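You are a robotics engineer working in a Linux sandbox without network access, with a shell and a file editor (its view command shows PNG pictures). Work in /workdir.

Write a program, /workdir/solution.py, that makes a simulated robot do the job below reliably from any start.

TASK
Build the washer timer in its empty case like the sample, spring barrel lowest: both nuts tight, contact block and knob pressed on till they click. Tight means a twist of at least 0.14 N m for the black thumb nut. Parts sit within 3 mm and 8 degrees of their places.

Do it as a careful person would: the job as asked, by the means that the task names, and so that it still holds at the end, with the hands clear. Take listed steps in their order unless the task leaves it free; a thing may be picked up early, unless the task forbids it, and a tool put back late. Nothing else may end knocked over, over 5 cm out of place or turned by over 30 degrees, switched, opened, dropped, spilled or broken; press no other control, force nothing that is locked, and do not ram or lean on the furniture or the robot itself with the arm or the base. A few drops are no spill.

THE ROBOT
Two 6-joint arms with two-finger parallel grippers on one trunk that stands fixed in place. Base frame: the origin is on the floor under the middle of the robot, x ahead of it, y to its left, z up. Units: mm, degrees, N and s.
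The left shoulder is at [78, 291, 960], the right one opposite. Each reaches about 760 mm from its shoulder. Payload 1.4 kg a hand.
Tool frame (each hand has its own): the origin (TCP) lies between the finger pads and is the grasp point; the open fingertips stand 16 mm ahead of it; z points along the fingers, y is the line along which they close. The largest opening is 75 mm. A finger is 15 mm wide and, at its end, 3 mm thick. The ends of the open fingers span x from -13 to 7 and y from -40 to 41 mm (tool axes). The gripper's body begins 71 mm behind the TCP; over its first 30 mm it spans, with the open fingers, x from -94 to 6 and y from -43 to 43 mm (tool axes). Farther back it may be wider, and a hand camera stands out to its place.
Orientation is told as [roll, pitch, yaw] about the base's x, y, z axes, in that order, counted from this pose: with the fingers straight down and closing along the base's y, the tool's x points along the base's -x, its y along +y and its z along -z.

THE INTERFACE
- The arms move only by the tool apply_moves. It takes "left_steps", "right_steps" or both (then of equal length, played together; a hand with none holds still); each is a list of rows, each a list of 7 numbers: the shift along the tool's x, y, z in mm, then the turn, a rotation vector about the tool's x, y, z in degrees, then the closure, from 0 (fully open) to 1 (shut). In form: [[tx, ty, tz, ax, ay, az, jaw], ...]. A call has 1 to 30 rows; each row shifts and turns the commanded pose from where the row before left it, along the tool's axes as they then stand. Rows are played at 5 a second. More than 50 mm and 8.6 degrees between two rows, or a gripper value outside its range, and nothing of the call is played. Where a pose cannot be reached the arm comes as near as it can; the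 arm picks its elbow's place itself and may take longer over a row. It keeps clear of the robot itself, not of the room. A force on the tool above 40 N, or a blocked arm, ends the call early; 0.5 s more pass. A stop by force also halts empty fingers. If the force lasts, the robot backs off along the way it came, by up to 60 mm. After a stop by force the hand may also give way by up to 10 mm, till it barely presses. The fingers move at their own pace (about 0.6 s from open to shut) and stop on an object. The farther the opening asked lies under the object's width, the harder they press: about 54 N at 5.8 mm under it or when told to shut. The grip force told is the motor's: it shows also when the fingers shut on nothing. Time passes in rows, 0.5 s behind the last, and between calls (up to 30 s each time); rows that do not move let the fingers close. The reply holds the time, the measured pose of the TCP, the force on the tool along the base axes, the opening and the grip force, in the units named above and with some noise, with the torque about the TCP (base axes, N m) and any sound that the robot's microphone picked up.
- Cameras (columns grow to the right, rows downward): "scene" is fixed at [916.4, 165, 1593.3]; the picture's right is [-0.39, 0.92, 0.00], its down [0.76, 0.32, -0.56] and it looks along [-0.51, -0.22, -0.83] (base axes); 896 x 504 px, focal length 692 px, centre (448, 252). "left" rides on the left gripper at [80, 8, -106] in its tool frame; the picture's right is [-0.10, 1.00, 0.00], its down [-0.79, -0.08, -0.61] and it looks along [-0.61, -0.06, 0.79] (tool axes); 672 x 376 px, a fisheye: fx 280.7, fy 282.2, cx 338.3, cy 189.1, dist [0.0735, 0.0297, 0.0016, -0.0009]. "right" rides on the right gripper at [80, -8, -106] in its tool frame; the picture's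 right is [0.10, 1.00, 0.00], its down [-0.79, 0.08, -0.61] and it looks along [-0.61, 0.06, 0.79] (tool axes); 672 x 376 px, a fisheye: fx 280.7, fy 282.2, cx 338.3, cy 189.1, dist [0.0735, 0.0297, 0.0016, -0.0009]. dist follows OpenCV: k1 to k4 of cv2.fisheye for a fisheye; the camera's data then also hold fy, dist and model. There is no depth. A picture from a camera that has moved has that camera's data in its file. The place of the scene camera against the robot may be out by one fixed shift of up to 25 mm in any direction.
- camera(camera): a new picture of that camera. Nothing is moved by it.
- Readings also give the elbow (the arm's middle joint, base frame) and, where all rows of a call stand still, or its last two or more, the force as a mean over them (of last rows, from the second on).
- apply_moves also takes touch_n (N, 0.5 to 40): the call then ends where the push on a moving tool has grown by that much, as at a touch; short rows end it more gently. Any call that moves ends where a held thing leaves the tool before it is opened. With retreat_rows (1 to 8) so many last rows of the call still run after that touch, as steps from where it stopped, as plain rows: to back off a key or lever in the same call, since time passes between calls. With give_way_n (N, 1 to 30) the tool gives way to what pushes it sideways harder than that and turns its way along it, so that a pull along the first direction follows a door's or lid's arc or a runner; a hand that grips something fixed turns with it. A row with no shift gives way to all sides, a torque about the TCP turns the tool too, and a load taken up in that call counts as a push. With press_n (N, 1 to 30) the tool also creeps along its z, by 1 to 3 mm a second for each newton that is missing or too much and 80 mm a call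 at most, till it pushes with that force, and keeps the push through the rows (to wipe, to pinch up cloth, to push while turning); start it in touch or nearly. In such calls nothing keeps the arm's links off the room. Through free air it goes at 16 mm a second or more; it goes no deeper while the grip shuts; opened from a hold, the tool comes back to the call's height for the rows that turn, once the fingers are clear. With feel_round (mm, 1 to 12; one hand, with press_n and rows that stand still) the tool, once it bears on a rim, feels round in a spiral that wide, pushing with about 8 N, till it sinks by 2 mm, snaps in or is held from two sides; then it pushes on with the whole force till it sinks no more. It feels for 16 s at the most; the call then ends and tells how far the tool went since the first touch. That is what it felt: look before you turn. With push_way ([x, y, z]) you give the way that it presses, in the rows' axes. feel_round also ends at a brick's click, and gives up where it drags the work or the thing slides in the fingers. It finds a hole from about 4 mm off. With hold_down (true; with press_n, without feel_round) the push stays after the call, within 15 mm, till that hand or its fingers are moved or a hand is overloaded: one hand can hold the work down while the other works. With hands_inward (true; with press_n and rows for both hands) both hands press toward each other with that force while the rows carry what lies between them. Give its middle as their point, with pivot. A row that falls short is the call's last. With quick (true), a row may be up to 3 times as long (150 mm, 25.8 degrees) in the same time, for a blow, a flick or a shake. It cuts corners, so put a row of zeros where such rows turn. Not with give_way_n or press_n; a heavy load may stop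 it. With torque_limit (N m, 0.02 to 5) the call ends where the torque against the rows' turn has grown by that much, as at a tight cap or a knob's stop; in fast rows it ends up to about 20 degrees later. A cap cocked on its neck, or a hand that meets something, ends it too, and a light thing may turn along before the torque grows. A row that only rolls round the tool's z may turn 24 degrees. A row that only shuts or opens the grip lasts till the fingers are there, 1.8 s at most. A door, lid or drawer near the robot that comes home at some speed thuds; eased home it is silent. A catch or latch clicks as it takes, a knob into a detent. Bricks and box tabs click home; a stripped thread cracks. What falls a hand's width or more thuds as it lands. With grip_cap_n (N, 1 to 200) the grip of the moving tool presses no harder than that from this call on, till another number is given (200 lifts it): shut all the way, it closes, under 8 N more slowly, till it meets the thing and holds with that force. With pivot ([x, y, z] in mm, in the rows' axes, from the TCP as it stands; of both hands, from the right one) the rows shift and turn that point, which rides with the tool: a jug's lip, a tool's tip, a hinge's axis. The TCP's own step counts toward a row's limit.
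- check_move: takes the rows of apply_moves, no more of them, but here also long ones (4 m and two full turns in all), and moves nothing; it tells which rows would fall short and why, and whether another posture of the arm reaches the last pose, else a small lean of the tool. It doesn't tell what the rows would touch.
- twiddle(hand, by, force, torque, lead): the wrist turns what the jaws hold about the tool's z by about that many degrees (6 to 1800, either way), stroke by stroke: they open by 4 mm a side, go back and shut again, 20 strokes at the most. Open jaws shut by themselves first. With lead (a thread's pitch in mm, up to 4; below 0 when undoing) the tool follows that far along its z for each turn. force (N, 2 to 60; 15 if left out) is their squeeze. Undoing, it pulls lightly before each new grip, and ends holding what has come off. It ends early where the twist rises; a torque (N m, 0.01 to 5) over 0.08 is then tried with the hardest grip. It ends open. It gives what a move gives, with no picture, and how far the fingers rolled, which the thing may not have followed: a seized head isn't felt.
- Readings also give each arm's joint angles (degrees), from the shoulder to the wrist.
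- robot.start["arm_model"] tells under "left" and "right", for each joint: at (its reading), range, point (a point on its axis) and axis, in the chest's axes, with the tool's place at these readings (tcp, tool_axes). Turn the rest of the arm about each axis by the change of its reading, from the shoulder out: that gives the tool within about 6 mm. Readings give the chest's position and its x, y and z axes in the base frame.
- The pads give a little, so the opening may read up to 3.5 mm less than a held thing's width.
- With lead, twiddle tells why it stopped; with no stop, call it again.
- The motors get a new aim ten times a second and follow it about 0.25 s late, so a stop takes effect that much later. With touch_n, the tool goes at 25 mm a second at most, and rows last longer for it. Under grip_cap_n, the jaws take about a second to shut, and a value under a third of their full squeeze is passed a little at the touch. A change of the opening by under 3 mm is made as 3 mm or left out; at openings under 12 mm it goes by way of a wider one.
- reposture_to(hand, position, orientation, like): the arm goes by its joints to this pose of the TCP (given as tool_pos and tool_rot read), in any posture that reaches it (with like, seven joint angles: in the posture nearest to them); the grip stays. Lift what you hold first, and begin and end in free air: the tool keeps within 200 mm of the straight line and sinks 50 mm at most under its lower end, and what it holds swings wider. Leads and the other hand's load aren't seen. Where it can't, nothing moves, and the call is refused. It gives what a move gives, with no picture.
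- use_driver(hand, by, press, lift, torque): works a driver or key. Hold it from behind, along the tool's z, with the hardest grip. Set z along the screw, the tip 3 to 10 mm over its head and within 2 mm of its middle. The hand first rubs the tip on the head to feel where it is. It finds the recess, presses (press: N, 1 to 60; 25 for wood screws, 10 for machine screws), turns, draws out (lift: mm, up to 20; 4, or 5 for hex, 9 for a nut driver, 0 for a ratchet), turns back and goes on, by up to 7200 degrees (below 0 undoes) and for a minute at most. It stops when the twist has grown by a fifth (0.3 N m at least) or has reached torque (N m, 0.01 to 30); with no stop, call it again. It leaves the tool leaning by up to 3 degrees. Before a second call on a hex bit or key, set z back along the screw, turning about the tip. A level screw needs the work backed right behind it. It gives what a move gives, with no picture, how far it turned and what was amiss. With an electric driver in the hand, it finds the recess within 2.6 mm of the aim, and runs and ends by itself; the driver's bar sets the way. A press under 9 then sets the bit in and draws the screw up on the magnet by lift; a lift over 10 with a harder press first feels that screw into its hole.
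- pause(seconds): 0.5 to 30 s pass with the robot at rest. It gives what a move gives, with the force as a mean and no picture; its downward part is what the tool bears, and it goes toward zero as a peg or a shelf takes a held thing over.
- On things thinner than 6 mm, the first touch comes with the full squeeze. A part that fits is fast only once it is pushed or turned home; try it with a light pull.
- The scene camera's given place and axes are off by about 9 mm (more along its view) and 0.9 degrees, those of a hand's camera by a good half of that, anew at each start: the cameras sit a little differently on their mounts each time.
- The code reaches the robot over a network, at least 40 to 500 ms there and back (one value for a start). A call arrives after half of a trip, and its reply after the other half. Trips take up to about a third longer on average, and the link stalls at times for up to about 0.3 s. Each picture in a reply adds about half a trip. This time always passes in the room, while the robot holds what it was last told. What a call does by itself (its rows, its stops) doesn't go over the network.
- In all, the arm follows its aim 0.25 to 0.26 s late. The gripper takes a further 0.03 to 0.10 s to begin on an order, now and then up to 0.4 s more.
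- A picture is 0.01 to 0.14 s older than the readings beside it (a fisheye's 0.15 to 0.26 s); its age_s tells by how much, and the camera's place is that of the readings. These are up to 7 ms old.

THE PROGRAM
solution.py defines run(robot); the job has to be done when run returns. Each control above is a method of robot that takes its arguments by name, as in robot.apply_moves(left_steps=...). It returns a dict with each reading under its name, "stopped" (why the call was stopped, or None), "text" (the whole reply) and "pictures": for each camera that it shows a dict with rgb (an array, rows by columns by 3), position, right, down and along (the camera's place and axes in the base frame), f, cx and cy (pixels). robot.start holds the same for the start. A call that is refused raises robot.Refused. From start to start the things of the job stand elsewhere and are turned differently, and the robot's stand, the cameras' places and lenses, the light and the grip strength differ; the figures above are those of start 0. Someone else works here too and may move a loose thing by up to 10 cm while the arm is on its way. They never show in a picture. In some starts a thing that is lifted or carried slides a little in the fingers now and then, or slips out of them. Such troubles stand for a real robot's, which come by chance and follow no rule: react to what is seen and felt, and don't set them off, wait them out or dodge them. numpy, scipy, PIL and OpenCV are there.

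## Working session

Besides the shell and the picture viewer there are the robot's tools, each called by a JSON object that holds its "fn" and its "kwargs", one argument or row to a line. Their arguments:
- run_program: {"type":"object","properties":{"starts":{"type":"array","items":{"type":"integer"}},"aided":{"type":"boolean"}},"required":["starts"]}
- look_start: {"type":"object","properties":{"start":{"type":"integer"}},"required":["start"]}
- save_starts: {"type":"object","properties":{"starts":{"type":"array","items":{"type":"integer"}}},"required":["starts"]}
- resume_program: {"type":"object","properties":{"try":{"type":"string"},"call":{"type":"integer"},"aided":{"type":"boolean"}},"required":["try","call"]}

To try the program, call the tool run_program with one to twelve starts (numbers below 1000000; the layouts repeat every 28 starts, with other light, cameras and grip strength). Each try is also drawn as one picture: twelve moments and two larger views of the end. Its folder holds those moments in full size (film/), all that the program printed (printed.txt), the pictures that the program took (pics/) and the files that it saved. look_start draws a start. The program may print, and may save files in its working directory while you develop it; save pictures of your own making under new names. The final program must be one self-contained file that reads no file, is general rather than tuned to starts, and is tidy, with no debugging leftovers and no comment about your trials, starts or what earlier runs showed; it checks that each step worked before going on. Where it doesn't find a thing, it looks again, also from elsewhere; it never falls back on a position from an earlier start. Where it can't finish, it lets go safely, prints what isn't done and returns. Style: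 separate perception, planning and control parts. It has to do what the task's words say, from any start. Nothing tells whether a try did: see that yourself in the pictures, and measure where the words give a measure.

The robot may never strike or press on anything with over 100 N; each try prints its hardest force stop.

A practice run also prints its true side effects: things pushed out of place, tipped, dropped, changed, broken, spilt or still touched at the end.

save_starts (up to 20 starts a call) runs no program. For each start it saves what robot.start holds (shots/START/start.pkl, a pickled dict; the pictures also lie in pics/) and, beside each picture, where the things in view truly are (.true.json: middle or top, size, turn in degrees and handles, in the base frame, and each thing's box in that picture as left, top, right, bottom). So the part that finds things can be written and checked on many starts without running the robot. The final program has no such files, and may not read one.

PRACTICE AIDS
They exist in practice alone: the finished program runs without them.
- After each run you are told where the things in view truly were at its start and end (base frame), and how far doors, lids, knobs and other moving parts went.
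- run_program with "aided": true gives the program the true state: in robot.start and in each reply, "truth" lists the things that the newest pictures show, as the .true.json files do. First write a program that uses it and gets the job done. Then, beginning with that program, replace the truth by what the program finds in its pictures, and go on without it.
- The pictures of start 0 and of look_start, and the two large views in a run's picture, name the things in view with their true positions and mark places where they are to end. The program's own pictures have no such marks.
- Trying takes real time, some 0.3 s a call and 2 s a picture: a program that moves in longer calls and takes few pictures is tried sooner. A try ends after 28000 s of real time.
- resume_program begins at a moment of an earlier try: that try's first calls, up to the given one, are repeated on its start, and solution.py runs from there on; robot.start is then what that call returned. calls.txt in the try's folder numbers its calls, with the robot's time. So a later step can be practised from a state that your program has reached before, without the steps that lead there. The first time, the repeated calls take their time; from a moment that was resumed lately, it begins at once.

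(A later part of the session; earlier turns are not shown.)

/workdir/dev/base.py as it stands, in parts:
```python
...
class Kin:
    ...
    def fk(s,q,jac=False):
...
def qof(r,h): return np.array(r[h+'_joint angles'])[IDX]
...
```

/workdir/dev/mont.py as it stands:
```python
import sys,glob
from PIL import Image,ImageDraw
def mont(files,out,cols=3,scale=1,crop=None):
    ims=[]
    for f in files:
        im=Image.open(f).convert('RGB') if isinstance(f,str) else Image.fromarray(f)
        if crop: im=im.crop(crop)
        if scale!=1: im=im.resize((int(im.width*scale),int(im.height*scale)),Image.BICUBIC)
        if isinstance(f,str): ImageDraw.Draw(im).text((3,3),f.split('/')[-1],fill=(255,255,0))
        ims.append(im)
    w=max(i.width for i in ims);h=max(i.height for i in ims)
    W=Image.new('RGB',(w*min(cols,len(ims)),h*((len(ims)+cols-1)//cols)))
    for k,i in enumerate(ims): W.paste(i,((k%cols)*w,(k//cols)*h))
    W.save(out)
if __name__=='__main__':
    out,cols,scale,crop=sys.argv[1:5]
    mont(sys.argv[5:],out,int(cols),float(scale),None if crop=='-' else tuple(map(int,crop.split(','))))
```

{"fn": "run_program", "kwargs": {
  "starts": [8,24,0,17],
  "aided": true
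}}

```text
start 8: the program ran to its end; ended at 57 s after 33 calls; force stops 0; side effects: none; picture: runs/005_start8/film.png
truly, at the start (base frame, mm): spring barrel middle [285.0, 53.0, 743.0], turned -148.0 degrees; white gear middle [300.0, -183.0, 745.0], turned 106.0 degrees; yellow gear middle [465.0, -319.0, 745.0], turned -88.0 degrees; blue gear middle [354.0, -41.0, 745.0], turned 92.0 degrees; brass gear middle [386.0, -170.0, 743.0], turned 123.0 degrees; switch cam middle [375.0, 52.0, 739.0], turned 178.0 degrees; timer top plate middle [286.0, -485.0, 750.0], turned -90.0 degrees; contact block middle [273.0, -369.0, 744.0], turned 131.0 degrees; black thumb nut middle [238.0, -455.0, 744.0], turned -111.0 degrees; black thumb nut middle [398.0, -388.0, 744.0], turned -170.0 degrees; timer knob middle [318.0, -307.0, 747.0], turned -158.0 degrees; block battery middle [559.0, -340.0, 744.0], turned 100.0 degrees; block battery middle [559.0, -280.0, 744.0], turned 80.0 degrees; fan cord middle [623.0, -87.0, 742.0]; dusting brush middle [589.0, -468.0, 741.0], turned -10.0 degrees
truly, at the end (base frame, mm): spring barrel middle [285.0, 53.0, 743.0], turned -148.0 degrees; white gear middle [300.0, -183.0, 745.0], turned 106.0 degrees; yellow gear middle [465.0, -319.0, 745.0], turned -88.0 degrees; blue gear middle [354.0, -41.0, 745.0], turned 92.0 degrees; brass gear middle [386.0, -170.0, 743.0], turned 123.0 degrees; switch cam middle [375.0, 52.0, 739.0], turned 178.0 degrees; timer top plate middle [286.0, -485.0, 750.0], turned -90.0 degrees; contact block middle [273.0, -369.0, 744.0], turned 131.0 degrees; black thumb nut middle [238.0, -455.0, 744.0], turned -111.0 degrees; black thumb nut middle [398.0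, -388.0, 744.0], turned -170.0 degrees; timer knob middle [318.0, -307.0, 747.0], turned -158.0 degrees; block battery middle [559.0, -280.0, 744.0], turned 80.0 degrees; block battery middle [559.0, -340.0, 744.0], turned 100.0 degrees; cartridge fuse middle [648.0, -280.0, 741.0], turned -90.0 degrees; cartridge fuse middle [648.0, -341.0, 741.0], turned -70.0 degrees; fan cord middle [623.0, -87.0, 742.0]
unreachable [ 426. -300.  820.] [ 0.   65.51 49.73 89.75 90.    0.  ]
real 1798216339.3090477 150.8803083896637

start 24: the program ran to its end; ended at 59 s after 28 calls; force stops 0; side effects: none; picture: runs/005_start24/film.png
truly, at the start (base frame, mm): spring barrel middle [435.0, 53.0, 743.0], turned 65.0 degrees; white gear middle [297.0, -190.0, 745.0], turned -118.0 degrees; yellow gear middle [263.0, -47.0, 745.0], turned -164.0 degrees; blue gear middle [390.0, -50.0, 745.0], turned 107.0 degrees; brass gear middle [463.0, -127.0, 743.0], turned -47.0 degrees; switch cam middle [356.0, -172.0, 742.0], turned -7.0 degrees; timer top plate middle [286.0, -485.0, 750.0], turned -90.0 degrees; contact block middle [361.0, -120.0, 744.0], turned 146.0 degrees; black thumb nut middle [400.0, -189.0, 744.0], turned 95.0 degrees; black thumb nut middle [272.0, -270.0, 744.0], turned 160.0 degrees; timer knob middle [296.0, 79.0, 744.0], turned 89.0 degrees; block battery middle [559.0, -280.0, 744.0], turned 80.0 degrees; block battery middle [559.0, -340.0, 744.0], turned 100.0 degrees; fan cord middle [623.0, -87.0, 742.0]; cartridge fuse middle [648.0, -280.0, 741.0], turned -90.0 degrees; cartridge fuse middle [648.0, -341.0, 741.0], turned -70.0 degrees
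truly, at the end (base frame, mm): spring barrel middle [435.0, 53.0, 743.0], turned 65.0 degrees; white gear middle [297.0, -190.0, 745.0], turned -118.0 degrees; yellow gear middle [263.0, -47.0, 745.0], turned -164.0 degrees; blue gear middle [390.0, -50.0, 745.0], turned 107.0 degrees; brass gear middle [463.0, -127.0, 743.0], turned -47.0 degrees; switch cam middle [356.0, -172.0, 742.0], turned -7.0 degrees; timer top plate middle [286.0, -485.0, 750.0], turned -90.0 degrees; contact block middle [361.0, -120.0, 744.0], turned 146.0 degrees; black thumb nut middle [400.0, -189.0, 744.0], turned 95.0 degrees; black thumb nut middle [272.0, -270.0, 744.0], turned 160.0 degrees; timer knob middle [296.0, 79.0, 744.0], turned 89.0 degrees; block battery middle [559.0, -280.0, 744.0], turned 80.0 degrees; block battery middle [559.0, -340.0, 744.0], turned 100.0 degrees; fan cord middle [623.0, -87.0, 742.0]; cartridge fuse middle [648.0, -280.0, 741.0], turned -90.0 degrees; cartridge fuse middle [648.0, -341.0, 741.0], turned -70.0 degrees
unreachable [ 386. -300.  950.] [ 0.   36.89 66.96 91.15 90.   -0.  ]
real 1798216337.732307 150.29389214515686

start 0: the program crashed; ended at 63 s after 78 calls; force stops 0; side effects: none; picture: runs/005_start0/film.png
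truly, at the start (base frame, mm): spring barrel middle [315.0, 193.0, 743.0], turned 23.0 degrees; white gear middle [253.0, 128.0, 742.0], turned 133.0 degrees; yellow gear middle [368.0, 233.0, 742.0], turned -129.0 degrees; blue gear middle [370.0, 79.0, 745.0], turned 65.0 degrees; brass gear middle [473.0, -28.0, 743.0], turned -104.0 degrees; switch cam middle [378.0, 5.0, 742.0], turned 67.0 degrees; timer top plate middle [651.0, -247.0, 750.0], turned -45.0 degrees; contact block middle [456.0, 198.0, 744.0], turned -159.0 degrees; black thumb nut middle [506.0, -123.0, 744.0], turned 152.0 degrees; black thumb nut middle [622.0, -145.0, 744.0], turned 106.0 degrees; timer knob middle [459.0, 77.0, 747.0], turned -59.0 degrees; soldering gun plug middle [242.0, 490.0, 773.0], turned -54.0 degrees; fan cord middle [607.0, 273.0, 742.0]; power strip switch middle [268.0, 509.0, 765.0], turned to 12.0 degrees (shut -12.0, open 12.0); soldering gun cord middle [282.0, 536.0, 758.0]
truly, at the end (base frame, mm): spring barrel middle [315.0, 193.0, 743.0], turned 23.0 degrees; white gear middle [253.0, 128.0, 742.0], turned 133.0 degrees; yellow gear middle [368.0, 233.0, 742.0], turned -129.0 degrees; blue gear middle [370.0, 79.0, 745.0], turned 65.0 degrees; brass gear middle [473.0, -28.0, 743.0], turned -104.0 degrees; switch cam middle [378.0, 5.0, 742.0], turned 67.0 degrees; timer top plate middle [651.0, -247.0, 750.0], turned -45.0 degrees; contact block middle [456.0, 198.0, 744.0], turned -159.0 degrees; black thumb nut middle [506.0, -123.0, 744.0], turned 152.0 degrees; black thumb nut middle [622.0, -145.0, 744.0], turned 106.0 degrees; timer knob middle [459.0, 77.0, 747.0], turned -59.0 degrees; block battery middle [699.0, 91.0, 744.0], turned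 125.0 degrees; block battery middle [742.0, 49.0, 744.0], turned 145.0 degrees; cartridge fuse middle [762.0, 154.0, 741.0], turned -45.0 degrees; cartridge fuse middle [805.0, 112.0, 741.0], turned -25.0 degrees; dusting brush middle [854.0, -20.0, 741.0], turned 35.0 degrees
truly, parts that move: power strip switch turns from -12 (shut) to 12 (open) degrees: 12 at the start, 12 to 12 on the way, 12 at the end
, 0.02] 39.0
-1.5 [-1.91  1.39 -2.02  2.17 -1.97 -1.92] [2.0, 0.6, 0.5] [-0.02, 0.01, 0.04] 40.0
-1.2 [-1.57  1.4  -1.79  2.13 -1.93 -1.72] [1.7, 0.6, 0.2] [0.02, 0.02, 0.04] 40.9
-0.9 [-1.35  1.49 -0.93  1.57 -1.5  -1.54] [4.0, 1.5, -0.3] [-0.01, 0.04, 0.04] 41.9
-0.6 [-0.99  1.46 -0.83  1.29 -1.36 -1.32] [1.4, 0.7, 0.0] [0.0, -0.01, 0.04] 42.8
-0.3 [-0.66  1.42 -0.86  1.25 -0.94 -1.29] [4.4, 1.3, 0.5] [0.01, 0.05, 0.02] 44.0
-0.0 [-0.38  1.43 -0.75  1.02 -0.62 -0.64] [4.5, 1.6, 0.8] [-0.02, 0.06, 0.02] 44.8
0.3 [-0.15  1.34  0.48 -0.01 -0.55 -0.53] [1.0, 1.2, -0.6] [0.0, 0.05, 0.03] 45.9
0.6 [ 0.27  1.42  0.3   0.08 -0.15  0.07] [3.5, 0.2, -0.9] [0.0, 0.03, 0.04] 46.7
0.9 [0.47 1.36 0.4  0.04 0.07 0.41] [1.6, 0.6, -1.0] [-0.02, -0.03, 0.05] 47.7
1.2 [ 0.9   1.2   0.52 -0.32  0.58  0.43] [5.5, 1.8, 0.4] [-0.05, -0.01, 0.02] 48.6
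1.5 [ 1.03  1.11  0.58 -0.38  0.67  0.7 ] [4.4, 2.2, -0.7] [0.01, 0.05, 0.04] 49.6
pause [ 1.08  1.04  0.64 -0.37  0.7   0.75] [4.95, 2.16, -0.23] 53.2
pause [ 1.08  0.95  0.83 -0.57  0.7   0.74] [4.6, 2.03, -0.43] 56.9
pause [ 1.11  0.9   0.84 -0.54  0.71  0.77] [4.49, 1.84, -0.39] 60.5
repo [ 0.56  0.91  0.92 -0.53  0.57  0.56] 61.4 [0.6, -0.1, -0.1]
time_s: 61.4
left_tool_pos: [294.3, 153.0, 980.4]
left_tool_rot: [-0.8, 0.3, -0.7]
left_force: [0.4, -1.2, 0.8]
left_wrist_torque: [0.02, 0.02, 0.02]
left_width: 75.0
left_grasp_force: 0.1
left_joint angles: [27.5, 9.3, 0.0, 94.5, 76.2, 89.1, 26.7]
left_elbow: [114.9, 270.8, 1220.9]
right_tool_pos: 
3 [ 2.9  -1.31  2.49 -2.13  1.95  2.27] 62.4
Traceback (most recent call last):
  File "solution.py", line 30, in run
    D.qplay(h,[q0+amp*x]*2); print(x,D.qm(h)-q0,D.r['time_s'])
    ~~~~~~~^^^^^^^^^^^^^^^^
  File "/workdir/dev/base.py", line 96, in qplay
    r=s.play(h,s.qrows(h,qs),**kw); s.qc[h]=np.array(qs[-1]); s.log[-1]['qc']=s.qc[h].copy(); return r
  File "/workdir/dev/base.py", line 36, in play
    s.r=s.robot.apply_moves(**{h+'_steps':rows[i:i+30]},**kw)
        ~~~~~~~~~~~~~~~~~~~^^^^^^^^^^^^^^^^^^^^^^^^^^^^^^^^^^
Refused: row 1 steps farther than a row can; nothing moved

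start 17: the program ran to its end; ended at 68 s after 82 calls; force stops 0; side effects: none; picture: runs/005_start17/film.png
truly, at the start (base frame, mm): spring barrel middle [388.0, -156.0, 746.0], turned 52.0 degrees; white gear middle [453.0, 14.0, 745.0], turned 160.0 degrees; yellow gear middle [488.0, 306.0, 742.0], turned 91.0 degrees; blue gear middle [403.0, 106.0, 745.0], turned -22.0 degrees; brass gear middle [514.0, 66.0, 743.0], turned 90.0 degrees; switch cam middle [366.0, 193.0, 742.0], turned 38.0 degrees; timer top plate middle [386.0, -285.0, 750.0], turned -90.0 degrees; contact block middle [558.0, 171.0, 744.0], turned -121.0 degrees; black thumb nut middle [399.0, -75.0, 744.0], turned 106.0 degrees; black thumb nut middle [386.0, -2.0, 744.0], turned 87.0 degrees; timer knob middle [447.0, 251.0, 744.0], turned 129.0 degrees; soldering gun plug middle [618.0, 525.0, 773.0], turned -99.0 degrees; block battery middle [658.0, -140.0, 744.0], turned 100.0 degrees; block battery middle [659.0, -80.0, 744.0], turned 80.0 degrees; power strip switch middle [650.0, 520.0, 765.0], turned to 12.0 degrees (shut -12.0, open 12.0)
truly, at the end (base frame, mm): spring barrel middle [388.0, -156.0, 746.0], turned 52.0 degrees; white gear middle [453.0, 14.0, 745.0], turned 160.0 degrees; yellow gear middle [488.0, 306.0, 742.0], turned 91.0 degrees; blue gear middle [403.0, 106.0, 745.0], turned -22.0 degrees; brass gear middle [514.0, 66.0, 743.0], turned 90.0 degrees; switch cam middle [366.0, 193.0, 742.0], turned 38.0 degrees; timer top plate middle [386.0, -285.0, 750.0], turned -90.0 degrees; contact block middle [558.0, 171.0, 744.0], turned -121.0 degrees; black thumb nut middle [399.0, -75.0, 744.0], turned 106.0 degrees; black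 thumb nut middle [386.0, -2.0, 744.0], turned 87.0 degrees; timer knob middle [447.0, 251.0, 744.0], turned 129.0 degrees; block battery middle [659.0, -80.0, 744.0], turned 80.0 degrees; block battery middle [658.0, -140.0, 744.0], turned 100.0 degrees; cartridge fuse middle [748.0, -141.0, 741.0], turned -70.0 degrees; dusting brush middle [689.0, -268.0, 741.0], turned -10.0 degrees; fan cord middle [723.0, 113.0, 742.0]
truly, parts that move: power strip switch turns from -12 (shut) to 12 (open) degrees: 12 at the start, 12 to 12 on the way, 12 at the end
[-1.62  1.   -2.52  2.16 -1.49 -1.27] [-2.6, -1.1, -0.1] [-0.04, 0.03, -0.03] 34.1
-2.4 [-1.85  1.29 -2.51  2.47 -1.67 -1.6 ] [-4.4, -1.0, -0.1] [-0.03, -0.03, 0.0] 34.9
-2.7 [-2.18  0.85 -1.89  2.   -1.87 -2.03] [-1.3, 0.1, 0.4] [-0.03, -0.05, -0.04] 35.8
-3.0 [-2.47  0.85 -1.84  1.96 -2.17 -2.02] [-1.9, -0.6, 0.2] [-0.01, -0.03, 0.0] 36.8
-2.7 [-2.51  1.21 -2.82  2.5  -2.37 -2.26] [0.4, 1.2, 0.8] [-0.05, -0.01, -0.03] 37.9
-2.4 [-2.37  1.39 -2.43  2.64 -2.34 -2.33] [-1.8, -0.9, -0.3] [0.0, -0.01, -0.02] 38.7
-2.1 [-2.28  1.89 -4.25  3.15 -2.27 -2.23] [-1.9, -1.1, 0.0] [-0.05, -0.01, 0.01] 39.6
-1.8 [-2.19  2.54 -5.26  3.81 -2.16 -2.24] [-3.8, -1.8, -0.5] [0.04, -0.02, 0.02] 40.4
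-1.5 [-1.83  1.46 -3.08  2.61 -2.16 -2.18] [-1.6, -0.5, -0.4] [0.02, 0.03, 0.02] 41.3
-1.2 [-1.6   1.7  -3.58  2.84 -1.87 -1.95] [-0.1, -1.7, -0.4] [0.05, 0.0, 0.03] 42.1
-0.9 [-1.32  0.88 -1.98  1.86 -1.78 -1.77] [0.5, 0.6, 0.2] [0.03, 0.03, 0.02] 43.0
-0.6 [-1.01  0.59 -0.59  0.94 -1.48 -1.46] [0.4, 0.2, 0.3] [0.02, 0.01, -0.01] 43.8
-0.3 [-0.57  0.37 -0.12  0.67 -0.89 -0.92] [1.8, -0.1, 0.5] [-0.01, -0.01, 0.04] 44.7
-0.0 [-0.49  0.74 -0.9   1.07 -0.79 -0.74] [-1.7, -1.2, -0.2] [0.03, 0.04, 0.06] 45.5
0.3 [-0.06  0.96 -1.38  1.33 -0.39 -0.71] [-0.2, 0.1, -0.8] [0.0, 0.01, 0.02] 46.5
0.6 [ 0.06  0.68 -0.83  0.96 -0.39 -0.49] [0.3, -0.1, -0.5] [0.01, 0.02, 0.0] 47.3
0.9 [ 0.46  0.05  0.43 -0.48  0.   -0.09] [3.2, 0.9, 0.1] [0.01, 0.04, 0.03] 48.3
1.2 [ 0.88 -0.23  0.66 -0.72  0.5   0.43] [2.7, 0.3, 0.2] [0.04, 0.05, 0.02] 49.4
1.5 [ 0.91  0.39 -0.33 -0.26  0.5   0.56] [0.8, 0.0, -0.9] [0.02, 0.03, 0.01] 50.3
pause [ 0.95  0.57 -0.75 -0.01  0.5   0.6 ] [-0.3, -0.23, -0.62] 53.9
pause [ 1.03  0.44 -0.55 -0.18  0.6   0.68] [-0.3, -0.23, -0.5] 57.5
pause [ 1.1  -0.01  0.27 -0.65  0.81  0.85] [0.04, -0.35, -0.51] 61.0
repo [ 0.46  0.15 -0.02 -0.42  0.6   0.71] 61.8 [2.0, 2.0, 0.5]
time_s: 61.8
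left_tool_pos: [261.8, 464.8, 976.7]
left_tool_rot: [0.1, 0.8, 0.9]
left_force: [-0.1, 0.2, 0.3]
left_wrist_torque: [0.0, -0.02, 0.0]
left_width: 74.9
left_grasp_force: 0.1
left_joint angles: [-33.7, 5.8, 0.0, 99.4, 75.4, 90.5, -32.8]
left_elbow: [99.0, 326.0, 1222.9]
right_tool_pos: [4
3 [ 2.91 -0.76  3.5  -2.67  2.    2.16] 62.8
-3 [-3.63  1.   -2.64  1.32 -1.91 -2.19] 63.8
3 [ 3.44 -0.35  1.38 -1.57  1.72  1.99] 64.8
0 [-0.08  0.84 -1.33  0.3   0.8   0.77] 65.8
-3 [-2.92  1.31 -1.91  1.88 -2.16 -2.07] 66.8
0 [ 0.06  0.4  -0.15  0.46 -0.69 -0.69] 67.9
real 1798216333.3178973 178.750643491745
```

```bash
cd /workdir; python3 -c "import matplotlib; print(matplotlib.__version__)"; pip list 2>/dev/null | head -40; python3 - <<'E'
import sys; sys.path.insert(0,'dev')
from base import *
L=pickle.load(open('runs/005_start17/log.pkl','rb'))
K=Kin(L['start']['arm_model']['right'])
mv=[e for e in L['log'] if e['kind']=='move']
q0=mv[1]['qc']; print(q0)
p0=K.fk(q0)[0]
for e in mv[1:]:
    print(round((e['qc']-q0)[0],1),qof(e['r'],'right')-q0,np.array(e['r']['right_tool_pos'])-p0,e['r']['right_tool_rot'])
E
```

```text
[25.15 67.66 29.29 83.05 90.   -0.01]
0.0 [ 0.25 -1.56  0.91 -0.75  0.4   0.81] [1.6 2.6 7.9] [-0.4, -1.3, 24.7]
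0.0 [ 0.25 -1.46  0.91 -0.75  0.4   0.81] [1.6 2.6 7.9] [-0.4, -1.3, 24.6]
0.3 [ 0.35 -1.46  0.71 -0.55  0.5   0.81] [0.9 2.7 8.3] [-0.5, -1.2, 24.7]
0.6 [ 0.55 -1.46  0.81 -0.55  0.5   0.81] [0.4 3.9 8. ] [-0.5, -1.2, 24.9]
0.9 [ 0.55 -1.66  1.11 -0.75  0.6   0.81] [0.3 4.3 8.1] [-0.6, -1.3, 24.9]
1.2 [ 0.85 -1.56  1.01 -0.75  0.6   0.81] [-0.3  6.   8.6] [-0.6, -1.3, 25.1]
1.5 [ 1.05 -1.76  0.81 -0.95  0.7   0.91] [0.5 8.6 9.9] [-0.6, -1.8, 25.3]
1.8 [ 1.35 -2.06  1.41 -1.35  1.    0.91] [-0.1  9.8 10. ] [-0.9, -2.0, 25.6]
2.1 [ 1.65 -2.16  1.61 -1.55  1.4   1.21] [-0.3 12.   9.8] [-1.3, -2.2, 25.7]
2.4 [ 1.95 -2.06  1.41 -1.55  1.7   1.51] [-0.8 13.4  9.9] [-1.6, -2.2, 25.6]
2.7 [ 2.15 -2.26  1.71 -1.85  1.8   1.81] [-1.1 15.3  9.9] [-1.7, -2.4, 25.6]
3.0 [ 2.65 -2.26  1.81 -1.95  2.5   2.31] [-1.9 17.5 10.2] [-2.4, -2.5, 25.6]
2.7 [ 2.65 -2.36  2.01 -2.05  2.5   2.31] [-1.8 17.1 10.1] [-2.4, -2.5, 25.5]
2.4 [ 2.45 -2.16  1.61 -1.85  2.4   2.31] [-1.1 16.2  9.7] [-2.3, -2.5, 25.3]
2.1 [ 2.35 -2.06  1.41 -1.75  2.4   2.21] [-0.7 15.6  9.8] [-2.3, -2.5, 25.3]
1.8 [ 2.35 -2.16  1.71 -1.95  2.4   2.21] [-0.8 15.4  9.8] [-2.3, -2.5, 25.3]
1.5 [ 1.95 -1.96  1.31 -1.75  2.3   2.21] [ 0.7 12.4  9.5] [-2.2, -2.4, 24.9]
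1.2 [ 1.45 -1.76  1.01 -1.45  1.8   1.81] [1.8 9.8 9.6] [-1.7, -2.3, 24.8]
0.9 [ 1.35 -1.36  0.21 -0.75  1.6   1.51] [1.2 9.4 9.5] [-1.6, -2.0, 25.0]
0.6 [ 1.05 -1.46  0.41 -0.75  1.3   1.51] [1.4 7.  9.7] [-1.2, -1.8, 24.7]
0.3 [ 0.85 -1.76  0.91 -0.95  1.1   1.31] [1.6 6.  9.5] [-1.1, -1.8, 24.7]
0.0 [ 0.35 -1.36  0.21 -0.45  0.8   0.81] [2.9 3.2 9.4] [-0.8, -1.6, 24.7]
-0.3 [ 0.05 -1.16 -0.09 -0.25  0.4   0.51] [3.1 1.4 9.1] [-0.4, -1.5, 24.8]
-0.6 [-0.25 -0.96 -0.29  0.05 -0.    0.21] [ 3.2 -0.4  8.5] [0.0, -1.2, 24.8]
-0.9 [-0.55 -0.46 -0.69  0.55 -0.4  -0.19] [ 2.1 -2.6  6.6] [0.4, -0.6, 24.9]
-1.2 [-0.65 -0.26 -0.79  0.75 -0.4  -0.49] [ 2.1 -4.   5.3] [0.4, -0.3, 25.0]
-1.5 [-1.15  1.14 -2.99  2.25 -0.7  -0.59] [ 2.3 -7.3  3.3] [0.7, 0.4, 24.7]
-1.8 [-1.35  0.64 -1.89  1.85 -1.   -0.89] [ 2.2 -9.   3.2] [1.0, 0.5, 24.7]
-2.1 [-1.65  0.84 -2.19  1.95 -1.5  -1.29] [ 2.5 -9.8  2.9] [1.5, 0.6, 24.8]
-2.4 [-1.85  1.14 -2.19  2.25 -1.7  -1.59] [  1.4 -12.    0.9] [1.7, 1.2, 24.9]
-2.7 [-2.15  0.84 -1.89  2.05 -1.9  -1.99] [  2.9 -14.    1.7] [1.9, 0.9, 25.0]
-3.0 [-2.45  1.14 -2.39  2.25 -2.2  -2.09] [  3.5 -15.4   1.5] [2.2, 0.9, 24.7]
-2.7 [-2.55  1.44 -3.19  2.75 -2.3  -2.29] [  4.  -15.1   2.6] [2.4, 0.8, 24.9]
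-2.4 [-2.35  1.34 -2.39  2.55 -2.3  -2.29] [  1.5 -15.1   0. ] [2.4, 1.5, 25.1]
-2.1 [-2.25  1.74 -3.99  3.05 -2.3  -2.19] [  4.3 -13.2   2.9] [2.3, 0.7, 25.1]
-1.8 [-2.25  2.34 -4.89  3.55 -2.2  -2.19] [  3.7 -13.    1.9] [2.2, 1.0, 25.2]
-1.5 [-1.85  1.54 -3.29  2.65 -2.1  -2.19] [  2.  -10.5   1.7] [2.2, 0.9, 25.5]
-1.2 [-1.55  1.34 -2.99  2.55 -1.9  -1.89] [ 1.8 -9.3  1.7] [1.9, 0.9, 25.5]
-0.9 [-1.35  0.94 -2.19  1.95 -1.8  -1.79] [ 0.9 -7.3  1.7] [1.8, 0.7, 25.6]
-0.6 [-1.05  0.54 -0.49  0.95 -1.5  -1.49] [-0.5 -5.8 -1.7] [1.5, 0.9, 25.6]
-0.3 [-0.55  0.54 -0.49  0.85 -0.9  -0.89] [-1.6 -3.8 -1.9] [0.9, 0.9, 25.5]
0.0 [-0.45  0.94 -1.39  1.35 -0.7  -0.79] [-1.4 -3.2 -1.7] [0.8, 0.9, 25.4]
0.3 [-0.05  0.94 -1.39  1.35 -0.4  -0.69] [-2.2 -0.9 -1.5] [0.4, 0.9, 25.8]
0.6 [ 0.05  0.54 -0.69  0.85 -0.4  -0.49] [-2.6  0.2 -1.6] [0.4, 0.8, 25.7]
0.9 [ 0.45  0.04  0.31 -0.35 -0.   -0.09] [-1.3  3.5 -2.3] [0.0, 0.0, 25.7]
1.2 [ 0.85 -0.06  0.31 -0.45  0.5   0.51] [-1.7  6.  -1.1] [-0.5, -0.3, 25.6]
1.5 [ 0.95  0.44 -0.49 -0.15  0.5   0.61] [-1.4  6.5 -2.1] [-0.5, -0.2, 25.5]
3.0 [ 2.95 -0.86  3.61 -2.75  2.    2.21] [-9.2 17.5 -8.7] [-2.0, 0.0, 25.9]
-3.0 [-3.65  1.14 -2.89  1.45 -1.9  -2.19] [ 12.4 -23.    2.7] [1.9, -0.4, 23.7]
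3.0 [ 3.45 -0.36  1.41 -1.65  1.7   1.91] [-9.2 23.2 -3.4] [-1.7, -0.6, 26.6]
0.0 [-0.05  0.74 -1.09  0.15  0.8   0.81] [ 2.8 -1.3 -1.6] [-0.8, -0.2, 24.3]
-3.0 [-2.95  1.34 -1.99  1.95 -2.2  -2.09] [  4.7 -18.9  -1.9] [2.2, 1.2, 24.3]
0.0 [ 0.05  0.44 -0.09  0.45 -0.7  -0.69] [-2.8  0.9 -2.2] [0.7, 0.7, 25.9]Traceback (most recent call last):
  File "<string>", line 1, in <module>
    import matplotlib; print(matplotlib.__version__)
    ^^^^^^^^^^^^^^^^^
ModuleNotFoundError: No module named 'matplotlib'
```

```bash
cd /workdir; ls runs/005_start8/pics/*right.png | tr '\n' ' '; python3 dev/mont.py v/a.png 4 0.7 - $(ls runs/005_start8/pics/0*_right.png | sed -n 2,17p)
```

```text
runs/005_start8/pics/000_right.png runs/005_start8/pics/004_right.png runs/005_start8/pics/006_right.png runs/005_start8/pics/008_right.png runs/005_start8/pics/011_right.png runs/005_start8/pics/013_right.png runs/005_start8/pics/016_right.png runs/005_start8/pics/018_right.png runs/005_start8/pics/021_right.png runs/005_start8/pics/023_right.png runs/005_start8/pics/026_right.png runs/005_start8/pics/028_right.png runs/005_start8/pics/031_right.png runs/005_start8/pics/033_right.png runs/005_start8/pics/036_right.png runs/005_start8/pics/038_right.png runs/005_start8/pics/041_right.png 
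```

View /workdir/v/a.png

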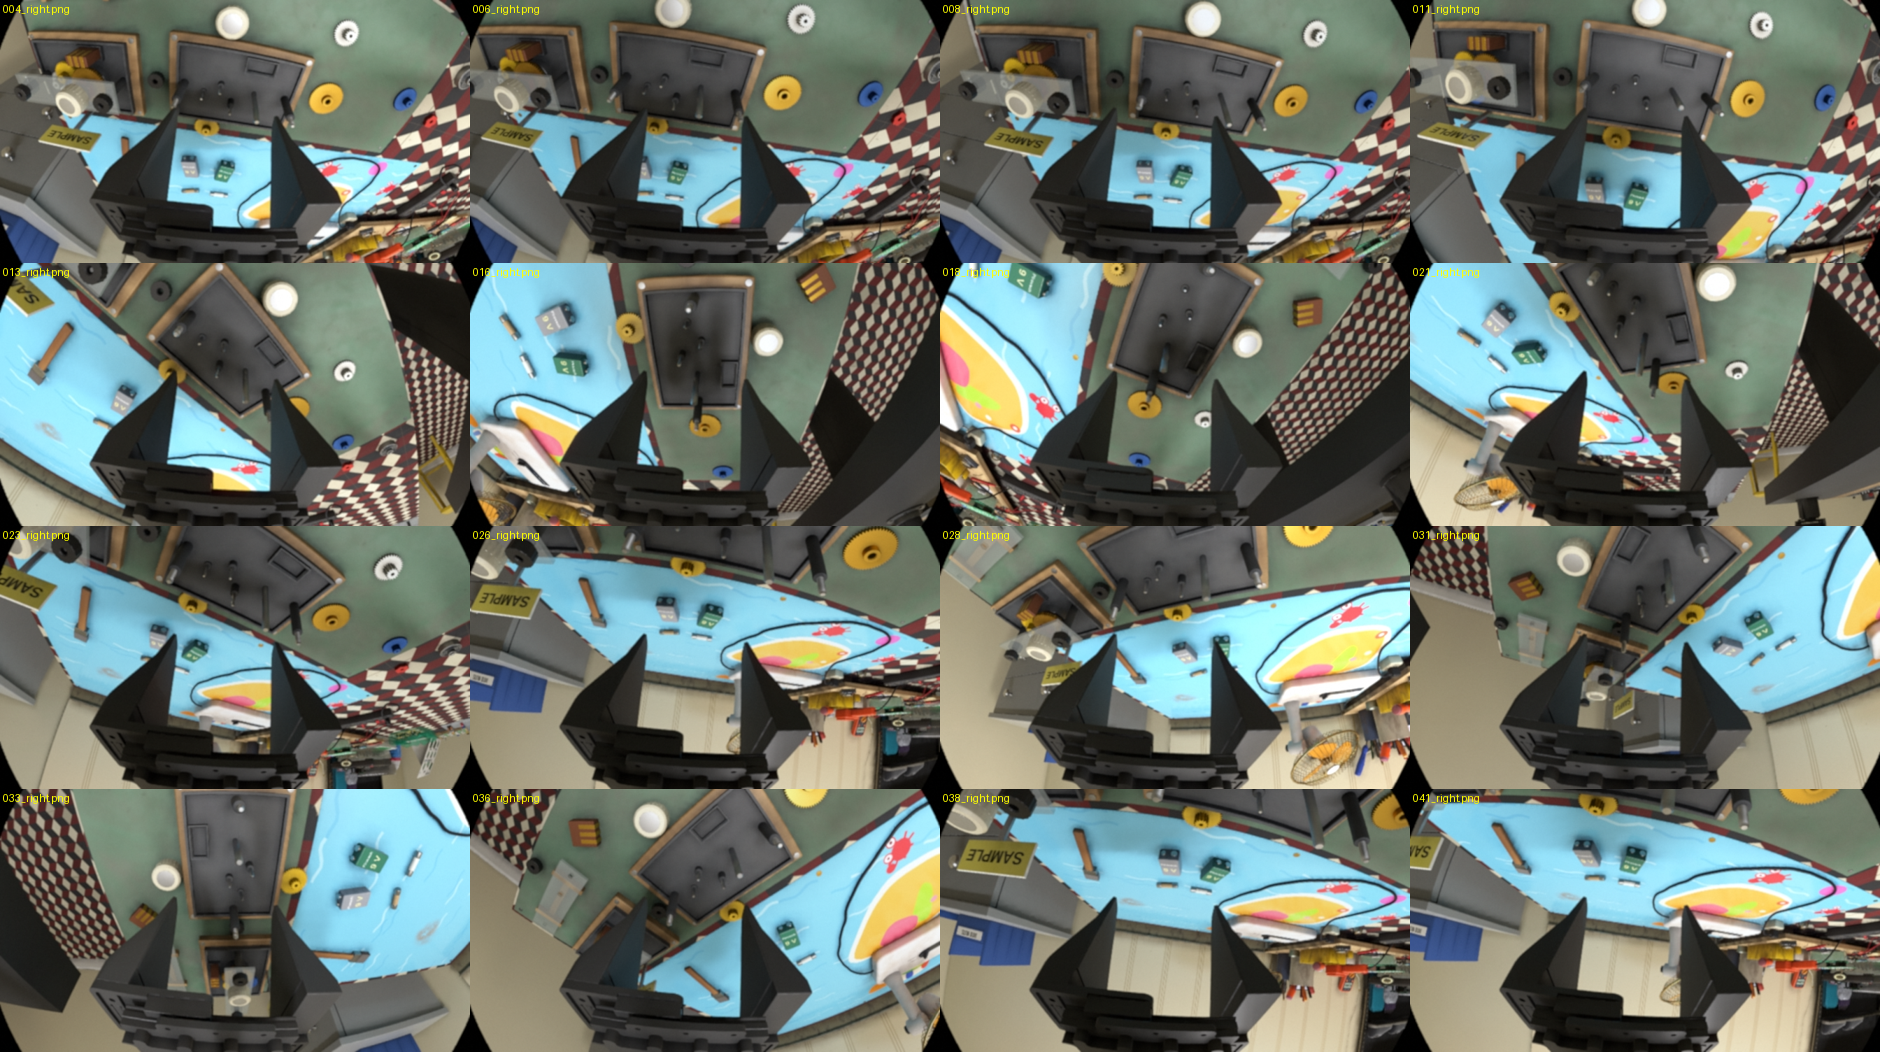

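```bash
cd /workdir; python3 - <<'E'
import sys; sys.path.insert(0,'dev')
from mont import mont
from PIL import Image
import numpy as np
def c(n,box,s,g=0.65): 
    im=Image.open(n).convert('RGB').crop(box); im=im.resize((im.width*s,im.height*s),Image.LANCZOS)
    return (255*(np.array(im)/255.)**g).astype(np.uint8)
mont([c('runs/004_start8/pics/007_right.png',(210,0,500,200),4),c('runs/004_start8/pics/025_right.png',(470,90,672,290),4)],'v/a.png',2)
E
```

```text
(no output)
```

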